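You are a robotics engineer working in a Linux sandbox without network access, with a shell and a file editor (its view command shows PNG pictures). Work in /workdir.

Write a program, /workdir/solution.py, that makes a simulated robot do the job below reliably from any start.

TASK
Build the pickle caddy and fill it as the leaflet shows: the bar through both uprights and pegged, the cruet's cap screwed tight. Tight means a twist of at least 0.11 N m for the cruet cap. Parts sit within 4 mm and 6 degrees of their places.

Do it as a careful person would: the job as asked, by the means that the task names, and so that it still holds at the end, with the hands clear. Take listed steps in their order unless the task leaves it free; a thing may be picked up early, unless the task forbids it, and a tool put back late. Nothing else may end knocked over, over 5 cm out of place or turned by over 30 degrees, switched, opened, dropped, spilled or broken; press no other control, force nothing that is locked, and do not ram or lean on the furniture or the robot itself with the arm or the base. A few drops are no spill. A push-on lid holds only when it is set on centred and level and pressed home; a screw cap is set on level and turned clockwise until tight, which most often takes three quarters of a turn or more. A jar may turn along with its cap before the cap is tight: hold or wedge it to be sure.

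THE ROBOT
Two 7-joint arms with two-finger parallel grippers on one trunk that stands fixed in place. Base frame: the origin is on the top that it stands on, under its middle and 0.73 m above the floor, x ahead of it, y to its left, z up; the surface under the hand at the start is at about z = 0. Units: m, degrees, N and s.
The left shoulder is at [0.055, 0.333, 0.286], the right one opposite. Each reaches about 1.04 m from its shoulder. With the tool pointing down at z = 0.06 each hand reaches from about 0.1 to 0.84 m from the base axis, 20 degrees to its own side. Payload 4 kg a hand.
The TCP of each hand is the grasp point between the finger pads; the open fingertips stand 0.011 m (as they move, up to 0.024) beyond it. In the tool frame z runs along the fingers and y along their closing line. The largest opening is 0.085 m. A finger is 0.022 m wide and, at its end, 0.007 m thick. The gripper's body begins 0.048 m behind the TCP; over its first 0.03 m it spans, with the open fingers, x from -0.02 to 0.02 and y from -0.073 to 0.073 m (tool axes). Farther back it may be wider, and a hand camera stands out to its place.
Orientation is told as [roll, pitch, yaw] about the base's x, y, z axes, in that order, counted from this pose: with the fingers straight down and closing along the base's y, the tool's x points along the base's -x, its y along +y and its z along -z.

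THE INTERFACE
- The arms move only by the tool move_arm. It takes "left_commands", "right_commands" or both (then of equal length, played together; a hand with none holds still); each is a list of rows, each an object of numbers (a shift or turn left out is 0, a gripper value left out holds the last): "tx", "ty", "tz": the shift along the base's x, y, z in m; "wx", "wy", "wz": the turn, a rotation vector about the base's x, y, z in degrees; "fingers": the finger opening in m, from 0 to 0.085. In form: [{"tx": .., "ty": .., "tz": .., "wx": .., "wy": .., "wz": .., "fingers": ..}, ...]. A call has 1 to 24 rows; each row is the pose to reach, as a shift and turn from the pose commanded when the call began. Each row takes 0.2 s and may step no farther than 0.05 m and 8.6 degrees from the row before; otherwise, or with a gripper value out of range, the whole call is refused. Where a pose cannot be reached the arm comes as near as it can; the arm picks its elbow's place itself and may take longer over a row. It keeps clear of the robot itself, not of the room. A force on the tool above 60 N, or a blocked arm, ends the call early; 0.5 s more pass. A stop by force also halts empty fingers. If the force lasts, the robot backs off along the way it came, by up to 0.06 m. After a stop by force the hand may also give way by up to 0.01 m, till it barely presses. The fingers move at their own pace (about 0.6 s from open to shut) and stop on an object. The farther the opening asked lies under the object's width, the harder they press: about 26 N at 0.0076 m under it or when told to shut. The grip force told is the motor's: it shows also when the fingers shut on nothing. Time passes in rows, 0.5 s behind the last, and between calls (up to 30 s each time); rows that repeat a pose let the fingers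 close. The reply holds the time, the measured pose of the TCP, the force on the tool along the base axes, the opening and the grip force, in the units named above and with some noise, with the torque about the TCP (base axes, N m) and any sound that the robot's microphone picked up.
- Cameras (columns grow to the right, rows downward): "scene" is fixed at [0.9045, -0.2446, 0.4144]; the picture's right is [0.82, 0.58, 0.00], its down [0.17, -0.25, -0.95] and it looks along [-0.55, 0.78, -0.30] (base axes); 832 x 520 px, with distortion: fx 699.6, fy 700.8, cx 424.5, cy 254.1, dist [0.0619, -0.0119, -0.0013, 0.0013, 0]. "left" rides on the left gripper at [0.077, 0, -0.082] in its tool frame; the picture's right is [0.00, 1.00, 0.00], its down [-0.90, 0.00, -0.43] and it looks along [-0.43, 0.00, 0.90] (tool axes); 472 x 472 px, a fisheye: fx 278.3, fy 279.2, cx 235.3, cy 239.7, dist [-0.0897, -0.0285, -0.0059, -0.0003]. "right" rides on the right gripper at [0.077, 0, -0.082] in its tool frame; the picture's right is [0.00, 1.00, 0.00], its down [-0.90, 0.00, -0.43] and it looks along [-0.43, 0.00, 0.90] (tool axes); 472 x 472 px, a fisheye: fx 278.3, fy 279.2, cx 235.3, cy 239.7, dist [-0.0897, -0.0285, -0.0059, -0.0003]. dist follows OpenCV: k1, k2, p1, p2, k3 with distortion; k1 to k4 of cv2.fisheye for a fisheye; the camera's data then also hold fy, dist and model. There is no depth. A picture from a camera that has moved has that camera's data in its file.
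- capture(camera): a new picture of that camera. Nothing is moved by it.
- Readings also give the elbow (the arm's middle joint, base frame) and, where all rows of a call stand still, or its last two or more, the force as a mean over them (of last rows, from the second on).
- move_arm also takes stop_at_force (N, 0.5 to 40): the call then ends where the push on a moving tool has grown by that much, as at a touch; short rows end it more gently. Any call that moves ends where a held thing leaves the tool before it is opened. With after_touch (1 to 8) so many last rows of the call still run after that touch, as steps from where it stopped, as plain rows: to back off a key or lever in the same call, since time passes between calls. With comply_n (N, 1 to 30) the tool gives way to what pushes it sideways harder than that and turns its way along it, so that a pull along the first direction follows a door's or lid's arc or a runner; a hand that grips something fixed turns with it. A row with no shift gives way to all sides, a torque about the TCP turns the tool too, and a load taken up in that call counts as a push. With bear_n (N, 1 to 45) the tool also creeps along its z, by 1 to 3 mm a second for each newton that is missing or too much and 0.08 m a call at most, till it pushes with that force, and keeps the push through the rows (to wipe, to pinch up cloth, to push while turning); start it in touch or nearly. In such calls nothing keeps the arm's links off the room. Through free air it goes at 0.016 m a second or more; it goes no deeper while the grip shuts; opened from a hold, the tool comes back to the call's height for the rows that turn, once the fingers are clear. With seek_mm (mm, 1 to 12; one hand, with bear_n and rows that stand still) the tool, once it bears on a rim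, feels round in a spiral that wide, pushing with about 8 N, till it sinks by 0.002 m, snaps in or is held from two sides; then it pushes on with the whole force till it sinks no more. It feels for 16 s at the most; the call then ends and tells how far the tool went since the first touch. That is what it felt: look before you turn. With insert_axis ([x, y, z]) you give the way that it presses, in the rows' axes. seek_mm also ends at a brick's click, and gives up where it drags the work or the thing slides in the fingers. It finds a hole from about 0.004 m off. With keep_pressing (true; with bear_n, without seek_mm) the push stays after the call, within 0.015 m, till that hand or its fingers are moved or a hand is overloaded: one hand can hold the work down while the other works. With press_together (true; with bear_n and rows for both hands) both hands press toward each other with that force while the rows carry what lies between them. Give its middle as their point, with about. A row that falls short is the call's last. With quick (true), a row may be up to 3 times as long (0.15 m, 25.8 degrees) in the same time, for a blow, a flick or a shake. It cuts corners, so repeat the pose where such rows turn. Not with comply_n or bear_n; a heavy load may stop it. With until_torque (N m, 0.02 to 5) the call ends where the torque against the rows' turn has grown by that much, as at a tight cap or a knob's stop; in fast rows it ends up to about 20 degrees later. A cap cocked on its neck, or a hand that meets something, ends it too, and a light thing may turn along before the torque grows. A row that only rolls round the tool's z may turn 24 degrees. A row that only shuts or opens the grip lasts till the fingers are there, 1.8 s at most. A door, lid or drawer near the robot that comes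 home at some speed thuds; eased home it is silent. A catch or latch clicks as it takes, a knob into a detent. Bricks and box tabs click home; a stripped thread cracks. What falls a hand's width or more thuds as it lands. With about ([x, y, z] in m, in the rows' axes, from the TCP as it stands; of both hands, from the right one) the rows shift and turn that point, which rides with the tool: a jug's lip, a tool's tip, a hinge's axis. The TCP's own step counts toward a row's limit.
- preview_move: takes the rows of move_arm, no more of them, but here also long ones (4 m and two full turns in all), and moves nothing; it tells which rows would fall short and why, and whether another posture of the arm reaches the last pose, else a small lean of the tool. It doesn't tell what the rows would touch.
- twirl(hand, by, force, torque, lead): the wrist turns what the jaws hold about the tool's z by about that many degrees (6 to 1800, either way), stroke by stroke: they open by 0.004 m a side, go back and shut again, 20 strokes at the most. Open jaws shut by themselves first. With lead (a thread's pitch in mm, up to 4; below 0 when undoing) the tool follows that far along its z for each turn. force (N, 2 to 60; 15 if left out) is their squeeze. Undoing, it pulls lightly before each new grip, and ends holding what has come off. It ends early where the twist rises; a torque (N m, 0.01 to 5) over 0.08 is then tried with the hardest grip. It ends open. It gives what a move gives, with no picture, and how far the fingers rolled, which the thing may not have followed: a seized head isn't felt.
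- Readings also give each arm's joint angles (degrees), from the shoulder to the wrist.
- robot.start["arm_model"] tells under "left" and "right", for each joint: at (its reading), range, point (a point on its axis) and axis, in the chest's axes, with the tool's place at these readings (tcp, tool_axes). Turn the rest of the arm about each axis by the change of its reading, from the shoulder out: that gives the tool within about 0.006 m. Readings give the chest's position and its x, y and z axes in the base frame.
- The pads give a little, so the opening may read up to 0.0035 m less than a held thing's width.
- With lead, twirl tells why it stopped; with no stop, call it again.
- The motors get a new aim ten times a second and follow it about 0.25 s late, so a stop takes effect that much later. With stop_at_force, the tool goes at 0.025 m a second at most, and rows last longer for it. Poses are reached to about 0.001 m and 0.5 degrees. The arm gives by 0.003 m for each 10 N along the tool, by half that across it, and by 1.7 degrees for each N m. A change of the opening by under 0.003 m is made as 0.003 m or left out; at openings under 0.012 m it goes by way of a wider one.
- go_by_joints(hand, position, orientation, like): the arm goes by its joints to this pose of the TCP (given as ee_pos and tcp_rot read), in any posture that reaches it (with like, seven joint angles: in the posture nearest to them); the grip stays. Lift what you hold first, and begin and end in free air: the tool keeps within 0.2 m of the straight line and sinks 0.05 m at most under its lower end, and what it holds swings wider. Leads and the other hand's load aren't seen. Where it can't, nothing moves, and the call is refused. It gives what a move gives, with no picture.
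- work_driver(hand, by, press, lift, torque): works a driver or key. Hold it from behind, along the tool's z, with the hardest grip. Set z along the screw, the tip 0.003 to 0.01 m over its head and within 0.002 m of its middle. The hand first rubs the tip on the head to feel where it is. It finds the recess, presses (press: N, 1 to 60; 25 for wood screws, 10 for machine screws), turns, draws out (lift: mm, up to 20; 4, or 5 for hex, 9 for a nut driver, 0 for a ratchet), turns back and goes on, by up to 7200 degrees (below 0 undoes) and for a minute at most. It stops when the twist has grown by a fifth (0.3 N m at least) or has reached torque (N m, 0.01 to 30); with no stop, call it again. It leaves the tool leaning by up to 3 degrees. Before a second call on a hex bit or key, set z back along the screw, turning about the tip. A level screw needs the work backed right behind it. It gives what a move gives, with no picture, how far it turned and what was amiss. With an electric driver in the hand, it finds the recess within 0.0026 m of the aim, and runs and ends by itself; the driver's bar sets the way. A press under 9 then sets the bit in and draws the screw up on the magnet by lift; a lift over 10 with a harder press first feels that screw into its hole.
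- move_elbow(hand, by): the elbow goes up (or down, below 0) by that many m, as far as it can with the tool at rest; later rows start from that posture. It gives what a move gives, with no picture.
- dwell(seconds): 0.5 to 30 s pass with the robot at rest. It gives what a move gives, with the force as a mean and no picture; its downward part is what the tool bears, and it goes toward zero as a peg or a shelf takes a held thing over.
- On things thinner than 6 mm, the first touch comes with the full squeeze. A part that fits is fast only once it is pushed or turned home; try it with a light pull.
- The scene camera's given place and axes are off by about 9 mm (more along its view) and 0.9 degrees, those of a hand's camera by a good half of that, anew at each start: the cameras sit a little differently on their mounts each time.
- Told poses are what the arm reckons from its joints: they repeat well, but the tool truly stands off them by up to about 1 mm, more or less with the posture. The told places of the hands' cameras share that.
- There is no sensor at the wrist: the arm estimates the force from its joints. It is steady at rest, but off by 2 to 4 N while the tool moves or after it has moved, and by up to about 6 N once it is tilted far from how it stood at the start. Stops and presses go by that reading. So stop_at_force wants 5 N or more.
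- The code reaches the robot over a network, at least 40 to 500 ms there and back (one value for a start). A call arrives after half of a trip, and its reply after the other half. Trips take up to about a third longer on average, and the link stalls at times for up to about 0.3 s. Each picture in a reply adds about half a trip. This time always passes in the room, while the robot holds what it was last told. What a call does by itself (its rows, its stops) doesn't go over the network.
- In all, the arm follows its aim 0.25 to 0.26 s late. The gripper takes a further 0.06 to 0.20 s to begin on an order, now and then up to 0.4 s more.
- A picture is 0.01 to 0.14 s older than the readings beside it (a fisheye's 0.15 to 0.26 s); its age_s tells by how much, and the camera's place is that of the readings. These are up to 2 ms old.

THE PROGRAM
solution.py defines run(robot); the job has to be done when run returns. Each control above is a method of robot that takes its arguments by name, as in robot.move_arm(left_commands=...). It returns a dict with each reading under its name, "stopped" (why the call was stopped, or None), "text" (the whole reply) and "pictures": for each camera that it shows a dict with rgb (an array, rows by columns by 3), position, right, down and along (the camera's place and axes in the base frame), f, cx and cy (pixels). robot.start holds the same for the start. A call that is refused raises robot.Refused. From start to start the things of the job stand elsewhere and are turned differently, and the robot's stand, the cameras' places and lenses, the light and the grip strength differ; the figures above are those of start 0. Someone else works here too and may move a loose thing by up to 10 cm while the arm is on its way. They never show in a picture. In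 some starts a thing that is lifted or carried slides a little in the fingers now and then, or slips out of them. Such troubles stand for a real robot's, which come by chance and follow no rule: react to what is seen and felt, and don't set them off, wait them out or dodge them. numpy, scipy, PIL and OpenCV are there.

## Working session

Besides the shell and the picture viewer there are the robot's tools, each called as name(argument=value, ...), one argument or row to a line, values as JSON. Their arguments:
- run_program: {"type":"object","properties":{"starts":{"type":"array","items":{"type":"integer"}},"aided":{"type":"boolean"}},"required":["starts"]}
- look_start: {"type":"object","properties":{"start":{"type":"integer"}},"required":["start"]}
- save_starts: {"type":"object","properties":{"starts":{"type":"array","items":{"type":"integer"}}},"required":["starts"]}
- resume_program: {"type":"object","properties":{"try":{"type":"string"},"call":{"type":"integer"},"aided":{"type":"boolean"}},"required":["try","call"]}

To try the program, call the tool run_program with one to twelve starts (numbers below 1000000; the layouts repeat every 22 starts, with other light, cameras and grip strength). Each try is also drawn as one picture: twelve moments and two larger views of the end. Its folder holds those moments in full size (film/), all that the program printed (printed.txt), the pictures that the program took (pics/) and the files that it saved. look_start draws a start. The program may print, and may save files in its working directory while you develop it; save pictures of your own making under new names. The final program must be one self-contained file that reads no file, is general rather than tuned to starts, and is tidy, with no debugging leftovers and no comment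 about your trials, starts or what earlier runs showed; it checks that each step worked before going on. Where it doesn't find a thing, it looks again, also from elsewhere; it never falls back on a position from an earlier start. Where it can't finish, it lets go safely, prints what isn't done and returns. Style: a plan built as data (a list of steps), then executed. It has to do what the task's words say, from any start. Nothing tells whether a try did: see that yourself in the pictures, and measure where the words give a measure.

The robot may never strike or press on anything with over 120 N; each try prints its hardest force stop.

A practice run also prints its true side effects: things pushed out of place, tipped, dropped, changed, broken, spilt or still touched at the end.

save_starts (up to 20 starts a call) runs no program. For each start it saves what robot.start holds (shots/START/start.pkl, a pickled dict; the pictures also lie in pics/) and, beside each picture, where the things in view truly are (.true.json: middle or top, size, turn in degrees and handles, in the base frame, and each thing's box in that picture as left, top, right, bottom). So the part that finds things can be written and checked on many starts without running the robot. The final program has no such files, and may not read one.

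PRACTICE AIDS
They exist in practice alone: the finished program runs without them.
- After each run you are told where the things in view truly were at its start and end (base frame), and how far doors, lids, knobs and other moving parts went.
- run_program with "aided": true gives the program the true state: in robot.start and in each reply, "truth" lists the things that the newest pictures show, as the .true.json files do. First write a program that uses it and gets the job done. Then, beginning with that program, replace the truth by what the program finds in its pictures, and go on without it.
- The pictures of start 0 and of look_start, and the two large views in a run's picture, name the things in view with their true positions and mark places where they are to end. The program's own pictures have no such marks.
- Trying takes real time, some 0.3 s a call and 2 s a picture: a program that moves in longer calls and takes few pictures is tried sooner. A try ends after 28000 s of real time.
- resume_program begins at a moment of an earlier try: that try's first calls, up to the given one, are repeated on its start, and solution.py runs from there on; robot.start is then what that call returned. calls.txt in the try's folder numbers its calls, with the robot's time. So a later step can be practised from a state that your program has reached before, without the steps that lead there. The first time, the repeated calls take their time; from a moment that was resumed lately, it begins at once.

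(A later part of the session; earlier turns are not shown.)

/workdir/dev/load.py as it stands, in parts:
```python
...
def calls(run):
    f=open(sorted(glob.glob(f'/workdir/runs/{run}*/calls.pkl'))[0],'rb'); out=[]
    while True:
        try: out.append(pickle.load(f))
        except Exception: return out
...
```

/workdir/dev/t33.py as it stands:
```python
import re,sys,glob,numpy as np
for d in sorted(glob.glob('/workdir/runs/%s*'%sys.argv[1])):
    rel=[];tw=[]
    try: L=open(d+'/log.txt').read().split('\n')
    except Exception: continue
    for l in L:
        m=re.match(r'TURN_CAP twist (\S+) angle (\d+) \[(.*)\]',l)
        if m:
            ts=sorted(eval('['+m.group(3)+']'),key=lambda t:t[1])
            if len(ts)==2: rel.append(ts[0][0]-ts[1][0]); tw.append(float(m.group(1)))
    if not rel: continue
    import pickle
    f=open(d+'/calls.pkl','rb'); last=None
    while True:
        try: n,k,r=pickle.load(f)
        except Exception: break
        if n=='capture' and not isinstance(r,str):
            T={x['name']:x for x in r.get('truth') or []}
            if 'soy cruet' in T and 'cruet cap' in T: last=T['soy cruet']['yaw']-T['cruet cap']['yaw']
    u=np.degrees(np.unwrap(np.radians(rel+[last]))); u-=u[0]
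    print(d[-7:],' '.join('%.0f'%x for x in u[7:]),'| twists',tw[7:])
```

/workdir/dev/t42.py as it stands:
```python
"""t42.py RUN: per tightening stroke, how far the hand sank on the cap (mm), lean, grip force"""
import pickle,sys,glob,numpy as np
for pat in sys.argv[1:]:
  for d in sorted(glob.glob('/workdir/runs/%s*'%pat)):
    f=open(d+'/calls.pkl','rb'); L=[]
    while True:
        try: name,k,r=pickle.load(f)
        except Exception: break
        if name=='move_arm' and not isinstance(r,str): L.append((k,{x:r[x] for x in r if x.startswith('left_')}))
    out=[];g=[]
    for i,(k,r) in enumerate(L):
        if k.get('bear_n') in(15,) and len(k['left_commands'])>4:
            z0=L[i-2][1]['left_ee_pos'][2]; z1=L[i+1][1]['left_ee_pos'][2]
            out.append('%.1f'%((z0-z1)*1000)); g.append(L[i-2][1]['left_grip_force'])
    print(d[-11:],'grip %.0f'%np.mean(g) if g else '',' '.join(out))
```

run_program(
  starts=[87,88,89,90,91,92,93,94,95,96,97,98],
  aided=true,
)

```text
start 87: the program ran to its end; ended at 934 s after 620 calls; force stops 0; side effects: none; picture: runs/038_start87/film.png
truly, at the start (base frame, m): caddy base middle [0.39, 0.55, 0.024], turned 90.0 degrees; white pickle crock middle [0.347, 0.347, 0.038], turned 28.0 degrees; blue pickle crock middle [0.541, 0.803, 0.033], turned 151.0 degrees; soy cruet middle [0.474, 0.167, 0.037], turned -154.0 degrees; chilli shaker middle [0.512, 0.894, 0.052], turned -69.0 degrees; caddy upright middle [0.44, 0.35, 0.085], turned 90.0 degrees; locking peg middle [0.47, 0.26, 0.038], turned 90.0 degrees; caddy upright middle [0.44, 0.75, 0.085], turned 90.0 degrees; locking peg middle [0.47, 0.84, 0.038], turned 90.0 degrees; carrying bar middle [0.26, 0.55, 0.02], turned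 90.0 degrees; white crock lid middle [0.378, 0.244, 0.025], turned -59.0 degrees; blue crock lid middle [0.288, 0.779, 0.025], turned 32.0 degrees; cruet cap middle [0.225, 0.281, 0.026], turned -48.0 degrees; pickle caddy leaflet middle [0.091, 0.643, 0.133], turned 88.0 degrees; hand mill leaflet middle [-0.127, 0.77, 0.133], turned 90.0 degrees; teal t-shirt middle [0.328, -0.19, 0.022], its own corners (two of the hem, then the upper outer ends) [[0.379, -0.167, 0.003], [0.324, -0.196, 0.002], [0.296, -0.128, 0.001], [0.372, -0.305, 0.002]], the middle of its top edge [0.283, -0.225, 0.002], 22% lying open
truly, at the end (base frame, m): caddy base middle [0.39, 0.551, 0.024], turned 90.0 degrees; white pickle crock middle [0.426, 0.515, 0.044], turned 43.0 degrees; blue pickle crock middle [0.426, 0.588, 0.044], turned -160.0 degrees; soy cruet middle [0.354, 0.516, 0.055], turned -122.0 degrees; chilli shaker middle [0.355, 0.588, 0.058], turned -71.0 degrees; caddy upright middle [0.389, 0.462, 0.091], turned 90.0 degrees; locking peg middle [0.389, 0.452, 0.154], turned 89.0 degrees; caddy upright middle [0.39, 0.64, 0.091], turned 90.0 degrees; locking peg middle [0.39, 0.65, 0.154], turned 90.0 degrees; carrying bar middle [0.39, 0.551, 0.142], turned 90.0 degrees; white crock lid middle [0.425, 0.515, 0.077], turned -7.0 degrees; blue crock lid middle [0.426, 0.587, 0.077], turned 22.0 degrees; cruet cap middle [0.354, 0.516, 0.094], turned 12.0 degrees; black board middle [0.37, 0.55, 0.015], turned 90.0 degrees; teal t-shirt middle [0.328, -0.19, 0.022], its own corners (two of the hem, then the upper outer ends) [[0.379, -0.167, 0.003], [0.324, -0.196, 0.002], [0.296, -0.128, 0.001], [0.372, -0.305, 0.002]], the middle of its top edge [0.283, -0.225, 0.002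], 22% lying open; pickle caddy leaflet middle [0.091, 0.643, 0.133], turned 88.0 degrees
the caddy is built and filled

start 88: the program ran to its end; ended at 970 s after 655 calls; force stops 0; side effects: none; picture: runs/038_start88/film.png
truly, at the start (base frame, m): caddy base middle [0.35, 0.693, 0.024], turned 86.0 degrees; white pickle crock middle [0.337, 0.479, 0.038], turned -10.0 degrees; blue pickle crock middle [0.362, 0.98, 0.038], turned 179.0 degrees; soy cruet middle [0.479, 0.212, 0.023], turned -10.0 degrees; chilli shaker middle [0.514, 0.738, 0.052], turned 63.0 degrees; caddy upright middle [0.44, 0.45, 0.085], turned 90.0 degrees; locking peg middle [0.47, 0.36, 0.038], turned 90.0 degrees; caddy upright middle [0.44, 0.85, 0.085], turned 90.0 degrees; locking peg middle [0.47, 0.94, 0.038], turned 90.0 degrees; carrying bar middle [0.228, 0.587, 0.02], turned 95.0 degrees; white crock lid middle [0.285, 0.317, 0.025], turned 106.0 degrees; blue crock lid middle [0.274, 0.875, 0.025], turned 107.0 degrees; cruet cap middle [0.249, 0.386, 0.026], turned 42.0 degrees; pickle caddy leaflet middle [0.089, 0.653, 0.133], turned 91.0 degrees; teal t-shirt middle [0.328, -0.09, 0.022], its own corners (two of the hem, then the upper outer ends) [[0.379, -0.067, 0.003], [0.324, -0.096, 0.002], [0.296, -0.028, 0.001], [0.372, -0.205, 0.002]], the middle of its top edge [0.283, -0.125, 0.002], 22% lying open; black board middle [0.37, 0.65, 0.015], turned 90.0 degrees
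truly, at the end (base frame, m): caddy base middle [0.349, 0.694, 0.024], turned 86.0 degrees; white pickle crock middle [0.382, 0.657, 0.044], turned 6.0 degrees; blue pickle crock middle [0.387, 0.729, 0.044], turned 162.0 degrees; soy cruet middle [0.309, 0.661, 0.055], turned 49.0 degrees; chilli shaker middle [0.315, 0.734, 0.058], turned 66.0 degrees; caddy upright middle [0.342, 0.606, 0.091], turned 86.0 degrees; locking peg middle [0.342, 0.597, 0.154], turned 86.0 degrees; caddy upright middle [0.355, 0.783, 0.091], turned 86.0 degrees; locking peg middle [0.356, 0.795, 0.154], turned 86.0 degrees; carrying bar middle [0.349, 0.696, 0.142], turned 86.0 degrees; white crock lid middle [0.382, 0.656, 0.077], turned 144.0 degrees; blue crock lid middle [0.387, 0.729, 0.077], turned 94.0 degrees; cruet cap middle [0.309, 0.661, 0.094], turned 105.0 degrees; black board middle [0.37, 0.65, 0.015], turned 90.0 degrees; teal t-shirt middle [0.328, -0.09, 0.022], its own corners (two of the hem, then the upper outer ends) [[0.379, -0.067, 0.003], [0.324, -0.096, 0.002], [0.296, -0.028, 0.001], [0.372, -0.205, 0.002]], the middle of its top edge [0.283, -0.125, 0.002], 22% lying open; folded yellow t-shirt middle [0.385, -0.395, 0.031], turned 91.0 degrees
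the caddy is built and filled

start 89: the program ran to its end; ended at 1162 s after 741 calls; force stops 0; side effects: none; picture: runs/038_start89/film.png
truly, at the start (base frame, m): caddy base middle [0.361, 0.687, 0.024], turned 80.0 degrees; white pickle crock middle [0.312, 0.487, 0.038], turned 96.0 degrees; blue pickle crock middle [0.309, 0.855, 0.038], turned 66.0 degrees; soy cruet middle [0.316, 0.275, 0.023], turned 179.0 degrees; chilli shaker middle [0.224, 1.123, 0.017], turned -2.0 degrees; caddy upright middle [0.406, 0.501, 0.085], turned 90.0 degrees; locking peg middle [0.436, 0.411, 0.038], turned 90.0 degrees; caddy upright middle [0.405, 0.901, 0.085], turned 90.0 degrees; locking peg middle [0.434, 0.991, 0.038], turned 90.0 degrees; carrying bar middle [0.225, 0.7, 0.02], turned 90.0 degrees; white crock lid middle [0.43, 0.332, 0.022], turned 49.0 degrees; blue crock lid middle [0.232, 0.976, 0.025], turned 117.0 degrees; cruet cap middle [0.207, 0.512, 0.026], turned 81.0 degrees; pickle caddy leaflet middle [0.059, 0.643, 0.133], turned 92.0 degrees; teal t-shirt middle [0.278, -0.04, 0.022], its own corners (two of the hem, then the upper outer ends) [[0.329, -0.017, 0.003], [0.274, -0.046, 0.002], [0.246, 0.022, 0.001], [0.322, -0.155, 0.002]], the middle of its top edge [0.233, -0.075, 0.002], 22% lying open; hand mill leaflet middle [-0.177, 0.92, 0.133], turned 90.0 degrees
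truly, at the end (base frame, m): caddy base middle [0.361, 0.69, 0.024], turned 80.0 degrees; white pickle crock middle [0.39, 0.649, 0.044], turned 115.0 degrees; blue pickle crock middle [0.403, 0.719, 0.044], turned 69.0 degrees; soy cruet middle [0.319, 0.66, 0.055], turned -9.0 degrees; chilli shaker middle [0.333, 0.733, 0.058], turned 94.0 degrees; caddy upright middle [0.345, 0.603, 0.091], turned 80.0 degrees; locking peg middle [0.344, 0.594, 0.154], turned 80.0 degrees; caddy upright middle [0.378, 0.778, 0.091], turned 80.0 degrees; locking peg middle [0.38, 0.789, 0.154], turned 79.0 degrees; carrying bar middle [0.362, 0.692, 0.142], turned 80.0 degrees; white crock lid middle [0.39, 0.649, 0.077], turned 104.0 degrees; blue crock lid middle [0.403, 0.72, 0.077], turned 112.0 degrees; cruet cap middle [0.319, 0.66, 0.094], turned 91.0 degrees; black board middle [0.335, 0.7, 0.015], turned 90.0 degrees; folded yellow t-shirt middle [0.335, -0.345, 0.031], turned 91.0 degrees; folded yellow t-shirt middle [0.325, -0.349, 0.01], turned 89.0 degrees
blue lid: the blue lid is no longer where it was
cruet: the cruet slipped out of the fingers
the caddy is built and filled

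start 90: the program ran to its end; ended at 954 s after 656 calls; force stops 0; side effects: none; picture: runs/038_start90/film.png
truly, at the start (base frame, m): caddy base middle [0.381, 0.657, 0.024], turned 95.0 degrees; white pickle crock middle [0.239, 0.504, 0.038], turned 91.0 degrees; blue pickle crock middle [0.276, 0.832, 0.038], turned -172.0 degrees; soy cruet middle [0.266, 0.4, 0.049], turned 88.0 degrees; chilli shaker middle [0.411, 0.902, 0.052], turned -34.0 degrees; caddy upright middle [0.354, 0.492, 0.085], turned 91.0 degrees; locking peg middle [0.386, 0.402, 0.038], turned 91.0 degrees; caddy upright middle [0.345, 0.892, 0.085], turned 91.0 degrees; locking peg middle [0.372, 0.982, 0.038], turned 91.0 degrees; carrying bar middle [0.169, 0.687, 0.02], turned 91.0 degrees; white crock lid middle [0.385, 0.321, 0.021], turned 113.0 degrees; blue crock lid middle [0.099, 1.003, 0.019], turned -22.0 degrees; cruet cap middle [0.167, 0.476, 0.026], turned -95.0 degrees; pickle caddy leaflet middle [-0.005, 0.694, 0.133], turned 91.0 degrees; teal t-shirt middle [0.228, -0.04, 0.022], its own corners (two of the hem, then the upper outer ends) [[0.279, -0.017, 0.003], [0.224, -0.046, 0.002], [0.196, 0.022, 0.001], [0.272, -0.155, 0.002]], the middle of its top edge [0.183, -0.075, 0.002], 22% lying open; hand mill leaflet middle [-0.227, 0.92, 0.133], turned 90.0 degrees
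truly, at the end (base frame, m): caddy base middle [0.38, 0.66, 0.024], turned 94.0 degrees; white pickle crock middle [0.418, 0.628, 0.044], turned 95.0 degrees; blue pickle crock middle [0.413, 0.699, 0.044], turned -146.0 degrees; soy cruet middle [0.347, 0.621, 0.055], turned -165.0 degrees; chilli shaker middle [0.342, 0.694, 0.058], turned -39.0 degrees; caddy upright middle [0.386, 0.571, 0.091], turned 94.0 degrees; locking peg middle [0.387, 0.562, 0.154], turned 94.0 degrees; caddy upright middle [0.373, 0.75, 0.091], turned 94.0 degrees; locking peg middle [0.372, 0.76, 0.154], turned 94.0 degrees; carrying bar middle [0.38, 0.661, 0.142], turned 94.0 degrees; white crock lid middle [0.418, 0.628, 0.077], turned 175.0 degrees; blue crock lid middle [0.413, 0.699, 0.077], turned -64.0 degrees; cruet cap middle [0.347, 0.621, 0.094], turned -88.0 degrees; black board middle [0.279, 0.69, 0.015], turned 91.0 degrees; folded yellow t-shirt middle [0.285, -0.345, 0.031], turned 91.0 degrees; folded yellow t-shirt middle [0.275, -0.349, 0.01], turned 89.0 degrees
the caddy is built and filled

start 91: the program ran to its end; ended at 1494 s after 849 calls; force stops 0; side effects: none; picture: runs/038_start91/film.png
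truly, at the start (base frame, m): caddy base middle [0.358, 0.597, 0.024], turned 3.0 degrees; white pickle crock middle [0.483, 0.415, 0.035], turned -168.0 degrees; blue pickle crock middle [0.275, 0.785, 0.038], turned 90.0 degrees; soy cruet middle [0.368, 0.216, 0.037], turned 124.0 degrees; chilli shaker middle [0.299, 0.719, 0.052], turned 33.0 degrees; caddy upright middle [0.39, 0.4, 0.085], turned 90.0 degrees; locking peg middle [0.42, 0.31, 0.038], turned 90.0 degrees; caddy upright middle [0.39, 0.8, 0.085], turned 90.0 degrees; locking peg middle [0.42, 0.89, 0.038], turned 90.0 degrees; carrying bar middle [0.21, 0.6, 0.02], turned 90.0 degrees; white crock lid middle [0.233, 0.274, 0.025], turned 94.0 degrees; blue crock lid middle [0.195, 0.84, 0.025], turned 79.0 degrees; cruet cap middle [0.152, 0.353, 0.014], turned 93.0 degrees; pickle caddy leaflet middle [0.045, 0.675, 0.133], turned 90.0 degrees; black board middle [0.32, 0.6, 0.015], turned 90.0 degrees; teal t-shirt middle [0.278, -0.14, 0.022], its own corners (two of the hem, then the upper outer ends) [[0.329, -0.117, 0.003], [0.274, -0.146, 0.002], [0.246, -0.078, 0.001], [0.322, -0.255, 0.002]], the middle of its top edge [0.233, -0.175, 0.002], 22% lying open
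truly, at the end (base frame, m): caddy base middle [0.338, 0.597, 0.024], turned 4.0 degrees; white pickle crock middle [0.304, 0.56, 0.044], turned -133.0 degrees; blue pickle crock middle [0.377, 0.565, 0.044], turned 10.0 degrees; soy cruet middle [0.299, 0.631, 0.055], turned 7.0 degrees; chilli shaker middle [0.372, 0.636, 0.058], turned -1.0 degrees; caddy upright middle [0.248, 0.591, 0.091], turned 4.0 degrees; locking peg middle [0.237, 0.591, 0.154], turned -176.0 degrees; caddy upright middle [0.426, 0.603, 0.091], turned 4.0 degrees; locking peg middle [0.488, 0.741, 0.004], turned -52.0 degrees; carrying bar middle [0.335, 0.597, 0.142], turned -176.0 degrees; white crock lid middle [0.304, 0.56, 0.077], turned 163.0 degrees; blue crock lid middle [0.376, 0.565, 0.077], turned 37.0 degrees; cruet cap middle [0.299, 0.631, 0.094], turned -71.0 degrees; teal t-shirt middle [0.278, -0.14, 0.022], its own corners (two of the hem, then the upper outer ends) [[0.329, -0.117, 0.003], [0.274, -0.146, 0.002], [0.246, -0.078, 0.001], [0.322, -0.255, 0.002]], the middle of its top edge [0.233, -0.175, 0.002], 22% lying open; black board middle [0.32, 0.6, 0.015], turned 90.0 degrees; folded yellow t-shirt middle [0.335, -0.445, 0.031], turned 91.0 degrees
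blue lid: the blue lid slipped out of the fingers
peg 2: the peg 2 slipped out of the fingers
peg 2: the fingers did not close on the peg 2 as they should
peg 2: the peg 2 cannot be reached
peg 2: the peg 2 cannot be reached
peg 2: the peg 2 cannot be reached
peg 2: the peg 2 cannot be reached
peg 2: the peg 2 cannot be reached
peg 2: the peg 2 cannot be reached
not done: peg 2

start 92: the program ran to its end; ended at 926 s after 600 calls; force stops 0; side effects: none; picture: runs/038_start92/film.png
truly, at the start (base frame, m): caddy base middle [0.466, 0.584, 0.024], turned 99.0 degrees; white pickle crock middle [0.325, 0.465, 0.038], turned 90.0 degrees; blue pickle crock middle [0.31, 0.873, 0.038], turned 101.0 degrees; soy cruet middle [0.352, 0.265, 0.037], turned 88.0 degrees; chilli shaker middle [0.304, 0.942, 0.052], turned 21.0 degrees; caddy upright middle [0.44, 0.45, 0.085], turned 90.0 degrees; locking peg middle [0.47, 0.36, 0.038], turned 90.0 degrees; caddy upright middle [0.44, 0.85, 0.085], turned 90.0 degrees; locking peg middle [0.47, 0.94, 0.038], turned 90.0 degrees; carrying bar middle [0.26, 0.65, 0.02], turned 90.0 degrees; white crock lid middle [0.311, 0.341, 0.025], turned 8.0 degrees; blue crock lid middle [0.196, 0.964, 0.019], turned -42.0 degrees; cruet cap middle [0.205, 0.335, 0.02], turned 98.0 degrees; pickle caddy leaflet middle [0.104, 0.661, 0.133], turned 91.0 degrees; teal t-shirt middle [0.328, -0.09, 0.022], its own corners (two of the hem, then the upper outer ends) [[0.379, -0.067, 0.003], [0.324, -0.096, 0.002], [0.296, -0.028, 0.001], [0.372, -0.205, 0.002]], the middle of its top edge [0.283, -0.125, 0.002], 22% lying open; black board middle [0.37, 0.65, 0.015], turned 90.0 degrees
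truly, at the end (base frame, m): caddy base middle [0.466, 0.584, 0.024], turned 99.0 degrees; white pickle crock middle [0.507, 0.554, 0.044], turned 61.0 degrees; blue pickle crock middle [0.496, 0.624, 0.044], turned 107.0 degrees; soy cruet middle [0.435, 0.543, 0.055], turned -33.0 degrees; chilli shaker middle [0.425, 0.615, 0.058], turned -27.0 degrees; caddy upright middle [0.479, 0.496, 0.091], turned 99.0 degrees; locking peg middle [0.481, 0.486, 0.154], turned 99.0 degrees; caddy upright middle [0.453, 0.671, 0.091], turned 98.0 degrees; locking peg middle [0.452, 0.68, 0.154], turned 100.0 degrees; carrying bar middle [0.467, 0.583, 0.142], turned 98.0 degrees; white crock lid middle [0.507, 0.554, 0.077], turned 63.0 degrees; blue crock lid middle [0.497, 0.624, 0.077], turned -105.0 degrees; cruet cap middle [0.435, 0.543, 0.094], turned 111.0 degrees; black board middle [0.37, 0.65, 0.015], turned 90.0 degrees; teal t-shirt middle [0.328, -0.09, 0.022], its own corners (two of the hem, then the upper outer ends) [[0.379, -0.067, 0.003], [0.324, -0.096, 0.002], [0.296, -0.028, 0.001], [0.372, -0.205, 0.002]], the middle of its top edge [0.283, -0.125, 0.002], 22% lying open; folded yellow t-shirt middle [0.385, -0.395, 0.031], turned 91.0 degrees
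the caddy is built and filled

start 93: the program ran to its end; ended at 954 s after 629 calls; force stops 0; side effects: none; picture: runs/038_start93/film.png
truly, at the start (base frame, m): caddy base middle [0.43, 0.686, 0.024], turned 87.0 degrees; white pickle crock middle [0.541, 0.471, 0.033], turned -96.0 degrees; blue pickle crock middle [0.379, 1.023, 0.034], turned 104.0 degrees; soy cruet middle [0.346, 0.266, 0.037], turned -144.0 degrees; chilli shaker middle [0.351, 0.913, 0.052], turned -130.0 degrees; caddy upright middle [0.44, 0.45, 0.085], turned 90.0 degrees; locking peg middle [0.47, 0.36, 0.038], turned 90.0 degrees; caddy upright middle [0.44, 0.85, 0.085], turned 90.0 degrees; locking peg middle [0.47, 0.94, 0.038], turned 90.0 degrees; carrying bar middle [0.246, 0.674, 0.02], turned 104.0 degrees; white crock lid middle [0.26, 0.313, 0.025], turned -88.0 degrees; blue crock lid middle [0.266, 0.892, 0.025], turned -61.0 degrees; cruet cap middle [0.236, 0.428, 0.026], turned -158.0 degrees; pickle caddy leaflet middle [0.091, 0.626, 0.133], turned 91.0 degrees; black board middle [0.37, 0.65, 0.015], turned 90.0 degrees; teal t-shirt middle [0.328, -0.09, 0.022], its own corners (two of the hem, then the upper outer ends) [[0.379, -0.067, 0.003], [0.324, -0.096, 0.002], [0.296, -0.028, 0.001], [0.372, -0.205, 0.002]], the middle of its top edge [0.283, -0.125, 0.002], 22% lying open
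truly, at the end (base frame, m): caddy base middle [0.43, 0.687, 0.024], turned 86.0 degrees; white pickle crock middle [0.463, 0.65, 0.044], turned -70.0 degrees; blue pickle crock middle [0.467, 0.722, 0.044], turned 138.0 degrees; soy cruet middle [0.391, 0.653, 0.055], turned -43.0 degrees; chilli shaker middle [0.397, 0.726, 0.058], turned -151.0 degrees; caddy upright middle [0.424, 0.599, 0.091], turned 86.0 degrees; locking peg middle [0.424, 0.588, 0.154], turned 86.0 degrees; caddy upright middle [0.435, 0.776, 0.091], turned 86.0 degrees; locking peg middle [0.436, 0.786, 0.154], turned 86.0 degrees; carrying bar middle [0.43, 0.687, 0.142], turned 87.0 degrees; white crock lid middle [0.463, 0.65, 0.077], turned -58.0 degrees; blue crock lid middle [0.467, 0.722, 0.077], turned -62.0 degrees; cruet cap middle [0.391, 0.653, 0.094], turned -27.0 degrees; black board middle [0.37, 0.65, 0.015], turned 90.0 degrees; teal t-shirt middle [0.328, -0.09, 0.022], its own corners (two of the hem, then the upper outer ends) [[0.379, -0.067, 0.003], [0.324, -0.096, 0.002], [0.296, -0.028, 0.001], [0.372, -0.205, 0.002]], the middle of its top edge [0.283, -0.125, 0.002], 22% lying open; folded yellow t-shirt middle [0.385, -0.395, 0.031], turned 91.0 degrees
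the caddy is built and filled

start 94: the program ran to its end; ended at 1047 s after 636 calls; force stops 0; side effects: none; picture: runs/038_start94/film.png
truly, at the start (base frame, m): caddy base middle [0.406, 0.684, 0.024], turned 1.0 degrees; white pickle crock middle [0.354, 0.441, 0.038], turned 5.0 degrees; blue pickle crock middle [0.329, 0.852, 0.038], turned -83.0 degrees; soy cruet middle [0.402, 0.306, 0.049], turned -98.0 degrees; chilli shaker middle [0.399, 1.076, 0.017], turned 3.0 degrees; caddy upright middle [0.445, 0.449, 0.085], turned 91.0 degrees; locking peg middle [0.477, 0.359, 0.038], turned 91.0 degrees; caddy upright middle [0.438, 0.849, 0.085], turned 91.0 degrees; locking peg middle [0.467, 0.939, 0.038], turned 91.0 degrees; carrying bar middle [0.272, 0.565, 0.02], turned -88.0 degrees; white crock lid middle [0.306, 0.267, 0.019], turned 141.0 degrees; blue crock lid middle [0.192, 0.964, 0.019], turned 62.0 degrees; cruet cap middle [0.212, 0.388, 0.02], turned 99.0 degrees; pickle caddy leaflet middle [0.102, 0.649, 0.133], turned 91.0 degrees; black board middle [0.372, 0.647, 0.015], turned 91.0 degrees; teal t-shirt middle [0.328, -0.09, 0.022], its own corners (two of the hem, then the upper outer ends) [[0.379, -0.067, 0.003], [0.324, -0.096, 0.002], [0.296, -0.028, 0.001], [0.372, -0.205, 0.002]], the middle of its top edge [0.283, -0.125, 0.002], 22% lying open
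truly, at the end (base frame, m): caddy base middle [0.407, 0.686, 0.024], turned 1.0 degrees; white pickle crock middle [0.372, 0.652, 0.044], turned -11.0 degrees; blue pickle crock middle [0.445, 0.652, 0.044], turned -139.0 degrees; soy cruet middle [0.371, 0.721, 0.055], turned -176.0 degrees; chilli shaker middle [0.444, 0.723, 0.058], turned 49.0 degrees; caddy upright middle [0.318, 0.685, 0.091], turned 1.0 degrees; locking peg middle [0.505, 0.687, 0.154], turned -179.0 degrees; caddy upright middle [0.496, 0.687, 0.091], turned 1.0 degrees; locking peg middle [0.308, 0.685, 0.154], turned 1.0 degrees; carrying bar middle [0.407, 0.686, 0.142], turned 1.0 degrees; white crock lid middle [0.372, 0.652, 0.077], turned -144.0 degrees; blue crock lid middle [0.445, 0.653, 0.077], turned 27.0 degrees; cruet cap middle [0.371, 0.721, 0.094], turned 131.0 degrees; black board middle [0.372, 0.647, 0.015], turned 91.0 degrees; teal t-shirt middle [0.328, -0.09, 0.022], its own corners (two of the hem, then the upper outer ends) [[0.379, -0.067, 0.003], [0.324, -0.096, 0.002], [0.296, -0.028, 0.001], [0.372, -0.205, 0.002]], the middle of its top edge [0.283, -0.125, 0.002], 22% lying open; folded yellow t-shirt middle [0.385, -0.395, 0.031], turned 91.0 degrees
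the caddy is built and filled

start 95: the program ran to its end; ended at 965 s after 609 calls; force stops 0; side effects: none; picture: runs/038_start95/film.png
truly, at the start (base frame, m): caddy base middle [0.363, 0.609, 0.024], turned -95.0 degrees; white pickle crock middle [0.253, 0.405, 0.038], turned -65.0 degrees; blue pickle crock middle [0.492, 0.935, 0.033], turned -23.0 degrees; soy cruet middle [0.294, 0.21, 0.037], turned -93.0 degrees; chilli shaker middle [0.302, 0.898, 0.052], turned 142.0 degrees; caddy upright middle [0.39, 0.4, 0.085], turned 90.0 degrees; locking peg middle [0.42, 0.31, 0.038], turned 90.0 degrees; caddy upright middle [0.39, 0.8, 0.085], turned 90.0 degrees; locking peg middle [0.42, 0.89, 0.038], turned 90.0 degrees; carrying bar middle [0.218, 0.691, 0.02], turned -89.0 degrees; white crock lid middle [0.305, 0.284, 0.025], turned -93.0 degrees; blue crock lid middle [0.198, 0.863, 0.025], turned -175.0 degrees; cruet cap middle [0.151, 0.297, 0.014], turned -119.0 degrees; pickle caddy leaflet middle [0.046, 0.649, 0.133], turned 89.0 degrees; teal t-shirt middle [0.278, -0.14, 0.022], its own corners (two of the hem, then the upper outer ends) [[0.329, -0.117, 0.003], [0.274, -0.146, 0.002], [0.246, -0.078, 0.001], [0.322, -0.255, 0.002]], the middle of its top edge [0.233, -0.175, 0.002], 22% lying open; black board middle [0.32, 0.6, 0.015], turned 90.0 degrees
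truly, at the end (base frame, m): caddy base middle [0.365, 0.61, 0.024], turned -95.0 degrees; white pickle crock middle [0.334, 0.649, 0.044], turned -133.0 degrees; blue pickle crock middle [0.327, 0.578, 0.044], turned 20.0 degrees; soy cruet middle [0.404, 0.642, 0.055], turned 158.0 degrees; chilli shaker middle [0.398, 0.571, 0.058], turned 108.0 degrees; caddy upright middle [0.356, 0.522, 0.091], turned 85.0 degrees; locking peg middle [0.355, 0.513, 0.154], turned 84.0 degrees; caddy upright middle [0.374, 0.698, 0.091], turned 85.0 degrees; locking peg middle [0.375, 0.709, 0.154], turned 84.0 degrees; carrying bar middle [0.365, 0.611, 0.142], turned -96.0 degrees; white crock lid middle [0.333, 0.649, 0.077], turned -40.0 degrees; blue crock lid middle [0.327, 0.579, 0.077], turned 175.0 degrees; cruet cap middle [0.404, 0.642, 0.094], turned 156.0 degrees; black board middle [0.32, 0.6, 0.015], turned 90.0 degrees; teal t-shirt middle [0.278, -0.14, 0.022], its own corners (two of the hem, then the upper outer ends) [[0.329, -0.117, 0.003], [0.274, -0.146, 0.002], [0.246, -0.078, 0.001], [0.322, -0.255, 0.002]], the middle of its top edge [0.233, -0.175, 0.002], 22% lying open; folded yellow t-shirt middle [0.335, -0.445, 0.031], turned 91.0 degrees
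the caddy is built and filled

start 96: the program ran to its end; ended at 946 s after 606 calls; force stops 0; side effects: none; picture: runs/038_start96/film.png
truly, at the start (base frame, m): caddy base middle [0.445, 0.618, 0.024], turned -10.0 degrees; white pickle crock middle [0.323, 0.482, 0.038], turned 90.0 degrees; blue pickle crock middle [0.321, 0.826, 0.038], turned -56.0 degrees; soy cruet middle [0.354, 0.395, 0.049], turned 3.0 degrees; chilli shaker middle [0.478, 0.753, 0.052], turned -178.0 degrees; caddy upright middle [0.438, 0.467, 0.085], turned 90.0 degrees; locking peg middle [0.468, 0.377, 0.038], turned 90.0 degrees; caddy upright middle [0.436, 0.867, 0.085], turned 90.0 degrees; locking peg middle [0.466, 0.957, 0.038], turned 90.0 degrees; carrying bar middle [0.257, 0.667, 0.02], turned 90.0 degrees; white crock lid middle [0.439, 0.291, 0.02], turned 26.0 degrees; blue crock lid middle [0.262, 0.967, 0.025], turned -76.0 degrees; cruet cap middle [0.236, 0.445, 0.026], turned 40.0 degrees; teal t-shirt middle [0.328, -0.09, 0.022], its own corners (two of the hem, then the upper outer ends) [[0.379, -0.067, 0.003], [0.324, -0.096, 0.002], [0.296, -0.028, 0.001], [0.372, -0.205, 0.002]], the middle of its top edge [0.283, -0.125, 0.002], 22% lying open; pickle caddy leaflet middle [0.094, 0.634, 0.133], turned 92.0 degrees; black board middle [0.367, 0.667, 0.015], turned 90.0 degrees
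truly, at the end (base frame, m): caddy base middle [0.447, 0.62, 0.024], turned -10.0 degrees; white pickle crock middle [0.406, 0.593, 0.044], turned 57.0 degrees; blue pickle crock middle [0.477, 0.579, 0.044], turned -116.0 degrees; soy cruet middle [0.418, 0.662, 0.055], turned 108.0 degrees; chilli shaker middle [0.49, 0.649, 0.058], turned 148.0 degrees; caddy upright middle [0.535, 0.604, 0.091], turned -10.0 degrees; locking peg middle [0.545, 0.603, 0.154], turned 169.0 degrees; caddy upright middle [0.36, 0.636, 0.091], turned -11.0 degrees; locking peg middle [0.351, 0.639, 0.154], turned -10.0 degrees; carrying bar middle [0.448, 0.62, 0.142], turned 170.0 degrees; white crock lid middle [0.406, 0.592, 0.077], turned 77.0 degrees; blue crock lid middle [0.478, 0.579, 0.077], turned -109.0 degrees; cruet cap middle [0.418, 0.662, 0.094], turned 118.0 degrees; black board middle [0.367, 0.667, 0.015], turned 90.0 degrees; teal t-shirt middle [0.328, -0.09, 0.022], its own corners (two of the hem, then the upper outer ends) [[0.379, -0.067, 0.003], [0.324, -0.096, 0.002], [0.296, -0.028, 0.001], [0.372, -0.205, 0.002]], the middle of its top edge [0.283, -0.125, 0.002], 22% lying open; folded yellow t-shirt middle [0.385, -0.395, 0.031], turned 91.0 degrees
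the caddy is built and filled

start 97: the program ran to its end; ended at 956 s after 634 calls; force stops 0; side effects: none; picture: runs/038_start97/film.png
truly, at the start (base frame, m): caddy base middle [0.415, 0.665, 0.024], turned 18.0 degrees; white pickle crock middle [0.36, 0.491, 0.038], turned -62.0 degrees; blue pickle crock middle [0.325, 0.907, 0.038], turned -14.0 degrees; soy cruet middle [0.497, 0.265, 0.037], turned -95.0 degrees; chilli shaker middle [0.386, 0.975, 0.052], turned 1.0 degrees; caddy upright middle [0.44, 0.45, 0.085], turned 90.0 degrees; locking peg middle [0.47, 0.36, 0.038], turned 90.0 degrees; caddy upright middle [0.44, 0.85, 0.085], turned 90.0 degrees; locking peg middle [0.47, 0.94, 0.038], turned 90.0 degrees; carrying bar middle [0.26, 0.62, 0.02], turned -89.0 degrees; white crock lid middle [0.372, 0.352, 0.025], turned 135.0 degrees; blue crock lid middle [0.194, 0.911, 0.016], turned 26.0 degrees; cruet cap middle [0.206, 0.366, 0.02], turned -123.0 degrees; pickle caddy leaflet middle [0.087, 0.643, 0.133], turned 89.0 degrees; teal t-shirt middle [0.328, -0.09, 0.022], its own corners (two of the hem, then the upper outer ends) [[0.379, -0.067, 0.003], [0.324, -0.096, 0.002], [0.296, -0.028, 0.001], [0.372, -0.205, 0.002]], the middle of its top edge [0.283, -0.125, 0.002], 22% lying open; black board middle [0.37, 0.65, 0.015], turned 90.0 degrees
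truly, at the end (base frame, m): caddy base middle [0.417, 0.667, 0.024], turned 18.0 degrees; white pickle crock middle [0.394, 0.623, 0.044], turned -83.0 degrees; blue pickle crock middle [0.462, 0.645, 0.044], turned -34.0 degrees; soy cruet middle [0.371, 0.691, 0.055], turned 64.0 degrees; chilli shaker middle [0.441, 0.712, 0.058], turned -30.0 degrees; caddy upright middle [0.332, 0.64, 0.091], turned 17.0 degrees; locking peg middle [0.323, 0.638, 0.154], turned -162.0 degrees; caddy upright middle [0.501, 0.694, 0.091], turned 18.0 degrees; locking peg middle [0.511, 0.697, 0.154], turned 18.0 degrees; carrying bar middle [0.417, 0.668, 0.142], turned 18.0 degrees; white crock lid middle [0.394, 0.624, 0.077], turned 178.0 degrees; blue crock lid middle [0.462, 0.646, 0.077], turned -14.0 degrees; cruet cap middle [0.371, 0.691, 0.094], turned 107.0 degrees; black board middle [0.37, 0.65, 0.015], turned 90.0 degrees; teal t-shirt middle [0.328, -0.09, 0.022], its own corners (two of the hem, then the upper outer ends) [[0.379, -0.067, 0.003], [0.324, -0.096, 0.002], [0.296, -0.028, 0.001], [0.372, -0.205, 0.002]], the middle of its top edge [0.283, -0.125, 0.002], 22% lying open; folded yellow t-shirt middle [0.385, -0.395, 0.031], turned 91.0 degrees
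upright 1: the upright 1 slipped out of the fingers
the caddy is built and filled

start 98: the program ran to its end; ended at 1132 s after 699 calls; force stops 0; side effects: none; picture: runs/038_start98/film.png
truly, at the start (base frame, m): caddy base middle [0.391, 0.643, 0.024], turned 91.0 degrees; white pickle crock middle [0.538, 0.443, 0.035], turned 120.0 degrees; blue pickle crock middle [0.535, 0.678, 0.034], turned 76.0 degrees; soy cruet middle [0.453, 0.298, 0.049], turned 4.0 degrees; chilli shaker middle [0.396, 1.072, 0.017], turned -1.0 degrees; caddy upright middle [0.446, 0.445, 0.085], turned 91.0 degrees; locking peg middle [0.478, 0.355, 0.038], turned 91.0 degrees; caddy upright middle [0.436, 0.844, 0.085], turned 91.0 degrees; locking peg middle [0.464, 0.935, 0.038], turned 91.0 degrees; carrying bar middle [0.261, 0.64, 0.02], turned 91.0 degrees; white crock lid middle [0.293, 0.356, 0.025], turned 91.0 degrees; blue crock lid middle [0.178, 0.914, 0.013], turned -39.0 degrees; cruet cap middle [0.253, 0.46, 0.026], turned 91.0 degrees; teal t-shirt middle [0.328, -0.09, 0.022], its own corners (two of the hem, then the upper outer ends) [[0.379, -0.067, 0.003], [0.324, -0.096, 0.002], [0.296, -0.028, 0.001], [0.372, -0.205, 0.002]], the middle of its top edge [0.283, -0.125, 0.002], 22% lying open; black board middle [0.371, 0.643, 0.015], turned 91.0 degrees
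truly, at the end (base frame, m): caddy base middle [0.388, 0.644, 0.024], turned 90.0 degrees; white pickle crock middle [0.423, 0.608, 0.044], turned 133.0 degrees; blue pickle crock middle [0.422, 0.681, 0.044], turned 100.0 degrees; soy cruet middle [0.352, 0.607, 0.055], turned 0.0 degrees; chilli shaker middle [0.351, 0.679, 0.058], turned 119.0 degrees; caddy upright middle [0.388, 0.555, 0.091], turned 90.0 degrees; locking peg middle [0.389, 0.546, 0.154], turned 90.0 degrees; caddy upright middle [0.387, 0.733, 0.091], turned 90.0 degrees; locking peg middle [0.387, 0.743, 0.154], turned 90.0 degrees; carrying bar middle [0.388, 0.644, 0.142], turned 91.0 degrees; white crock lid middle [0.423, 0.608, 0.077], turned 132.0 degrees; blue crock lid middle [0.423, 0.682, 0.077], turned -87.0 degrees; cruet cap middle [0.352, 0.607, 0.094], turned 119.0 degrees; black board middle [0.371, 0.643, 0.015], turned 91.0 degrees; teal t-shirt middle [0.328, -0.09, 0.022], its own corners (two of the hem, then the upper outer ends) [[0.379, -0.067, 0.003], [0.324, -0.096, 0.002], [0.296, -0.028, 0.001], [0.372, -0.205, 0.002]], the middle of its top edge [0.283, -0.125, 0.002], 22% lying open; folded yellow t-shirt middle [0.385, -0.395, 0.031], turned 91.0 degrees
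bar: the bar slipped out of the fingers
the caddy is built and filled
```

```bash
cd /workdir; python3 dev/t33.py 038; python3 dev/t42.py 038; grep -n "TROUBLE\|LOCATE\|SET_RIGHT\|TAKE\|GET_HELP\|DRAG\|DROP\|====\|left the tool" runs/038_start91/log.txt | sed -n '/STEP peg 2/,$p' | cut -c1-170 | head -30
```

```text
start87 622 705 715 720 720 720 720 720 720 720 | twists [0.02, 0.19, 0.03, 0.01, 0.01, 0.01, 0.01, 0.03, 0.03]
start88 619 705 720 720 720 720 720 720 720 720 | twists [0.08, 0.02, 0.12, 0.08, 0.09, 0.15, 0.17, 0.07, 0.11]
start89 626 702 716 719 719 719 719 719 719 720 | twists [0.08, 0.07, 0.02, 0.1, 0.12, 0.12, 0.16, 0.17, 0.14]
start90 621 706 714 719 719 719 719 719 720 720 | twists [0.04, 0.01, 0.08, 0.13, 0.05, 0.07, 0.09, 0.01, -0.01]
start91 617 702 720 720 720 720 721 720 720 720 | twists [0.09, 0.13, 0.12, 0.09, 0.08, 0.18, 0.11, 0.08, 0.18]
start92 622 703 720 720 720 721 | twists [0.02, 0.15, 0.2, 0.07, 0.16]
start93 620 704 715 720 720 721 720 721 | twists [0.07, 0.0, 0.11, 0.13, 0.12, 0.17, 0.13]
start94 623 704 720 720 720 719 | twists [0.09, 0.14, 0.19, 0.09, 0.13]
start95 623 705 719 720 719 720 | twists [0.04, 0.25, 0.1, 0.16, 0.18]
start96 627 706 721 720 721 720 720 720 720 721 | twists [0.05, 0.16, 0.11, 0.1, 0.08, 0.09, 0.2, 0.11, 0.17]
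start97 619 703 720 720 720 720 720 720 720 | twists [0.06, 0.08, 0.04, 0.14, 0.09, 0.11, 0.18, 0.17]
start98 613 698 711 720 720 720 719 720 720 720 | twists [0.04, 0.1, 0.05, 0.05, 0.05, 0.04, 0.11, 0.24, 0.05]
038_start87  
038_start88  
038_start89  
038_start90  
038_start91  
038_start92  
038_start93  
038_start94  
038_start95  
038_start96  
038_start97  
038_start98  
962:==== STEP peg 2 call 711 t1107
978:LOCATE 0.84 peg 2 (419.9 890.2 38.3) T0.7 err(-0.1 0.2 0.3) trueT0 yawerr-0.4 sc(85 84 19 17) cpu0
979:TAKE peg 2 cost2.6 grip[0, 0, 44] tilt1 roll57>-58
986:TAKE peg 2 (419.9 890.2 38.4) T0.5 err(-0.1 0.2 0.4) trueT0 yawerr-0.4 sc(89 84) cpu0
988:  #731 move 19  t1139 (446.4 727.1 203.9) (-0.7 0.1 -129.0) F(0.8 3.3 0.1) T(-0.51 0.20 0.01) op0.0 (-28 40 33 73 -21 73 10) ['heard: thud', 'stopped in row 10 (left 
989:!!!! TROUBLE the peg 2 slipped out of the fingers
1007:LOCATE 0.74 peg 2 (474.3 758.4 14.9) T108.6 err(0.3 -0.6 0.9) trueT106 yawerr-15.5 sc(23 74 23 33 24 18) cpu1
1014:LOCATE 0.85 peg 2 (474.2 758.6 14.6) T109.1 err(0.2 -0.4 0.6) trueT106 yawerr-4.4 sc(85 85 16 85 31) cpu0
1015:SET_RIGHT peg 2
1016:GET_HELP False peg 2 (474.2 758.6 14.6) T109.1 err(0.2 -0.4 0.6) trueT106 yawerr-4.4 sc() cpu1
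1017:GET_HELP False peg 2 (474.2 758.6 14.6) T109.1 err(0.2 -0.4 0.6) trueT106 yawerr-4.4 sc() cpu1
1018:DRAG peg 2 (474.2 758.6 14.6) T109.1 err(0.2 -0.4 0.6) trueT106 yawerr-4.4
1025:DRAG True peg 2 (485.7 730.9 14.6) T109.1 err(11.7 -28.1 0.6) trueT106 yawerr-4.4 sc() cpu1
1032:LOCATE 0.75 peg 2 (485.2 735.4 10.7) T108.7 err(0.2 -0.6 0.7) trueT105 yawerr13.1 sc(70 69 14 75 22) cpu0
1033:SET_RIGHT peg 2
1034:TAKE peg 2 cost26.3 grip[0, 0, 38] tilt19 roll83>-66
1042:!!!! TROUBLE the fingers did not close on the peg 2 as they should
1060:LOCATE 0.71 peg 2 (488.9 740.7 6.2) T99.5 err(0.9 -0.3 2.2) trueT90 yawerr24.1 sc(25 24 19 71 26) cpu0
1061:SET_RIGHT peg 2
1062:GET_HELP False peg 2 (488.9 740.7 6.2) T99.5 err(0.9 -0.3 2.2) trueT90 yawerr24.1 sc() cpu0
1063:GET_HELP False peg 2 (488.9 740.7 6.2) T99.5 err(0.9 -0.3 2.2) trueT90 yawerr24.1 sc() cpu0
1064:DRAG peg 2 (488.9 740.7 6.2) T99.5 err(0.9 -0.3 2.2) trueT90 yawerr24.1
1065:DRAG False peg 2 (488.9 740.7 6.2) T99.5 err(0.9 -0.3 2.2) trueT90 yawerr24.1 sc() cpu0
1066:!!!! TROUBLE the peg 2 cannot be reached
1084:LOCATE 0.73 peg 2 (488.1 740.6 3.9) T90.2 err(0.1 -0.4 -0.1) trueT90 yawerr-77.9 sc(72 71 14 73 25) cpu0
1085:SET_RIGHT peg 2
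1086:GET_HELP False peg 2 (488.1 740.6 3.9) T90.2 err(0.1 -0.4 -0.1) trueT90 yawerr-77.9 sc() cpu0
1087:GET_HELP False peg 2 (488.1 740.6 3.9) T90.2 err(0.1 -0.4 -0.1) trueT90 yawerr-77.9 sc() cpu0
1088:DRAG peg 2 (488.1 740.6 3.9) T90.2 err(0.1 -0.4 -0.1) trueT90 yawerr-77.9
1089:DRAG False peg 2 (488.1 740.6 3.9) T90.2 err(0.1 -0.4 -0.1) trueT90 yawerr-77.9 sc() cpu0
```

```bash
cd /workdir/dev && export OMP_NUM_THREADS=1 && cat > t45.py <<'EOF'
import pickle,sys,glob,numpy as np
from scipy.spatial.transform import Rotation
A=[]
for d in sorted(glob.glob('/workdir/runs/%s*'%sys.argv[1])):
    f=open(d+'/calls.pkl','rb'); L=[]
    while True:
        try: name,k,r=pickle.load(f)
        except Exception: break
        if name=='move_arm' and not isinstance(r,str): L.append((k,{x:r[x] for x in r if x.startswith('left_')}))
    def tz(r): return Rotation.from_euler('xyz',r['left_tcp_rot'],degrees=True).as_matrix()[:,2]@r['left_torque']
    free=[];tight=[]
    for i,(k,r) in enumerate(L):
        if k.get('bear_n') in(9,13) and len(k['left_commands'])>4:
            j=i+1
            while L[j][1]['left_opening']<0.036: j+=1
            (free if k['bear_n']==9 else tight).append((tz(r),tz(L[j][1]),tz(L[i-1][1]),r['left_torque'][2],tz(L[j-1][1])))
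    free,tight=np.array(free),np.array(tight)
    print(d[-2:],'free',np.round(free[:7,0],2),'tight',np.round(tight[:,0],2),'released',np.round(tight[:,1],2))
    m=free[:7,0].mean()
    A.append([(tight[:,0]-m).mean(),(tight[:,0]-m).std(),(tight[:,0]-tight[:,1]).mean(),(tight[:,0]-tight[:,1]).std(),(free[:,0]-free[:,1]).mean(),(free[:,0]-free[:,1]).std(),free[:7,0].std(),(tight[:,0]-tight[:,4]).mean(),(tight[:,0]-tight[:,4]).std()])
print(np.round(A,2))
EOF
python3 t45.py 038
```

```text
87 free [0.11 0.12 0.2  0.02 0.06 0.24 0.14] tight [ 0.33  0.04  0.2   0.19  0.08  0.02  0.12 -0.12] released [ 0.23  0.15  0.14  0.07  0.19  0.15  0.15 -0.09]
88 free [-0.14  0.05 -0.05  0.01 -0.05 -0.08 -0.05] tight [-0.04  0.13  0.15  0.04 -0.04  0.07  0.02 -0.04] released [-0.07 -0.13 -0.25 -0.04 -0.03 -0.09  0.05 -0.02]
89 free [ 0.12  0.24  0.21  0.02 -0.    0.16  0.07] tight [0.29 0.27 0.1  0.23 0.24 0.23 0.11 0.31] released [0.06 0.11 0.22 0.11 0.12 0.06 0.15 0.23]
90 free [ 0.03 -0.03 -0.05 -0.06 -0.05  0.07  0.1 ] tight [ 0.16  0.1   0.13 -0.05  0.16  0.01  0.08  0.08] released [ 0.03 -0.07 -0.19  0.08 -0.03  0.1  -0.1  -0.05]
91 free [ 0.15  0.21  0.09  0.2  -0.01  0.18  0.23] tight [0.19 0.39 0.27 0.28 0.35 0.33 0.21 0.32] released [ 0.12  0.05  0.2   0.02  0.07 -0.01  0.04 -0.02]
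92 free [ 0.06  0.12  0.08  0.1   0.05 -0.01  0.01] tight [0.29 0.36 0.34 0.21] released [ 0.15  0.16  0.18 -0.04]
93 free [-0.1  -0.26 -0.27 -0.14 -0.12 -0.19 -0.17] tight [-0.06 -0.2  -0.11 -0.21 -0.06 -0.05] released [-0.13 -0.38 -0.22 -0.12 -0.22 -0.27]
94 free [ 0.12 -0.02 -0.   -0.05  0.07  0.05  0.01] tight [0.26 0.27 0.21 0.28] released [ 0.01 -0.04  0.13 -0.04]
95 free [0.26 0.08 0.07 0.2  0.55 0.03 0.09] tight [0.24 0.3  0.24 0.35] released [0.21 0.15 0.2  0.14]
96 free [ 0.08 -0.02  0.08 -0.06  0.01  0.01  0.07] tight [0.2  0.04 0.28 0.09 0.19 0.27 0.01 0.26] released [-0.04 -0.01 -0.02 -0.11 -0.03 -0.07 -0.09 -0.06]
97 free [-0.01 -0.14 -0.22 -0.14 -0.11 -0.11  0.06] tight [-0.05  0.01  0.03  0.11  0.13  0.1   0.15] released [ 0.01 -0.14 -0.16 -0.07 -0.01 -0.13 -0.18]
98 free [-0.19 -0.16 -0.13  0.03 -0.09 -0.1  -0.04] tight [-0.02 -0.04 -0.09 -0.09 -0.12 -0.07  0.08 -0.04] released [-0.05 -0.03 -0.09 -0.13 -0.06 -0.08 -0.13 -0.1 ]
[[-0.02  0.13 -0.01  0.09  0.08  0.1   0.07 -0.02  0.12]
 [ 0.08  0.07  0.11  0.14  0.04  0.09  0.06  0.12  0.13]
 [ 0.11  0.07  0.09  0.11 -0.03  0.06  0.09  0.12  0.13]
 [ 0.08  0.07  0.11  0.14  0.03  0.03  0.06  0.16  0.08]
 [ 0.14  0.07  0.23  0.11 -0.01  0.04  0.08  0.24  0.11]
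 [ 0.24  0.06  0.19  0.04 -0.01  0.07  0.04  0.14  0.1 ]
 [ 0.06  0.07  0.11  0.1  -0.01  0.05  0.06  0.1   0.09]
 [ 0.23  0.03  0.24  0.1  -0.01  0.09  0.05  0.25  0.09]
 [ 0.1   0.05  0.11  0.08  0.01  0.08  0.17  0.14  0.06]
 [ 0.14  0.1   0.22  0.1   0.03  0.03  0.05  0.21  0.11]
 [ 0.17  0.07  0.17  0.11 -0.02  0.09  0.08  0.19  0.12]
 [ 0.05  0.06  0.04  0.08 -0.02  0.04  0.07  0.03  0.07]]
```

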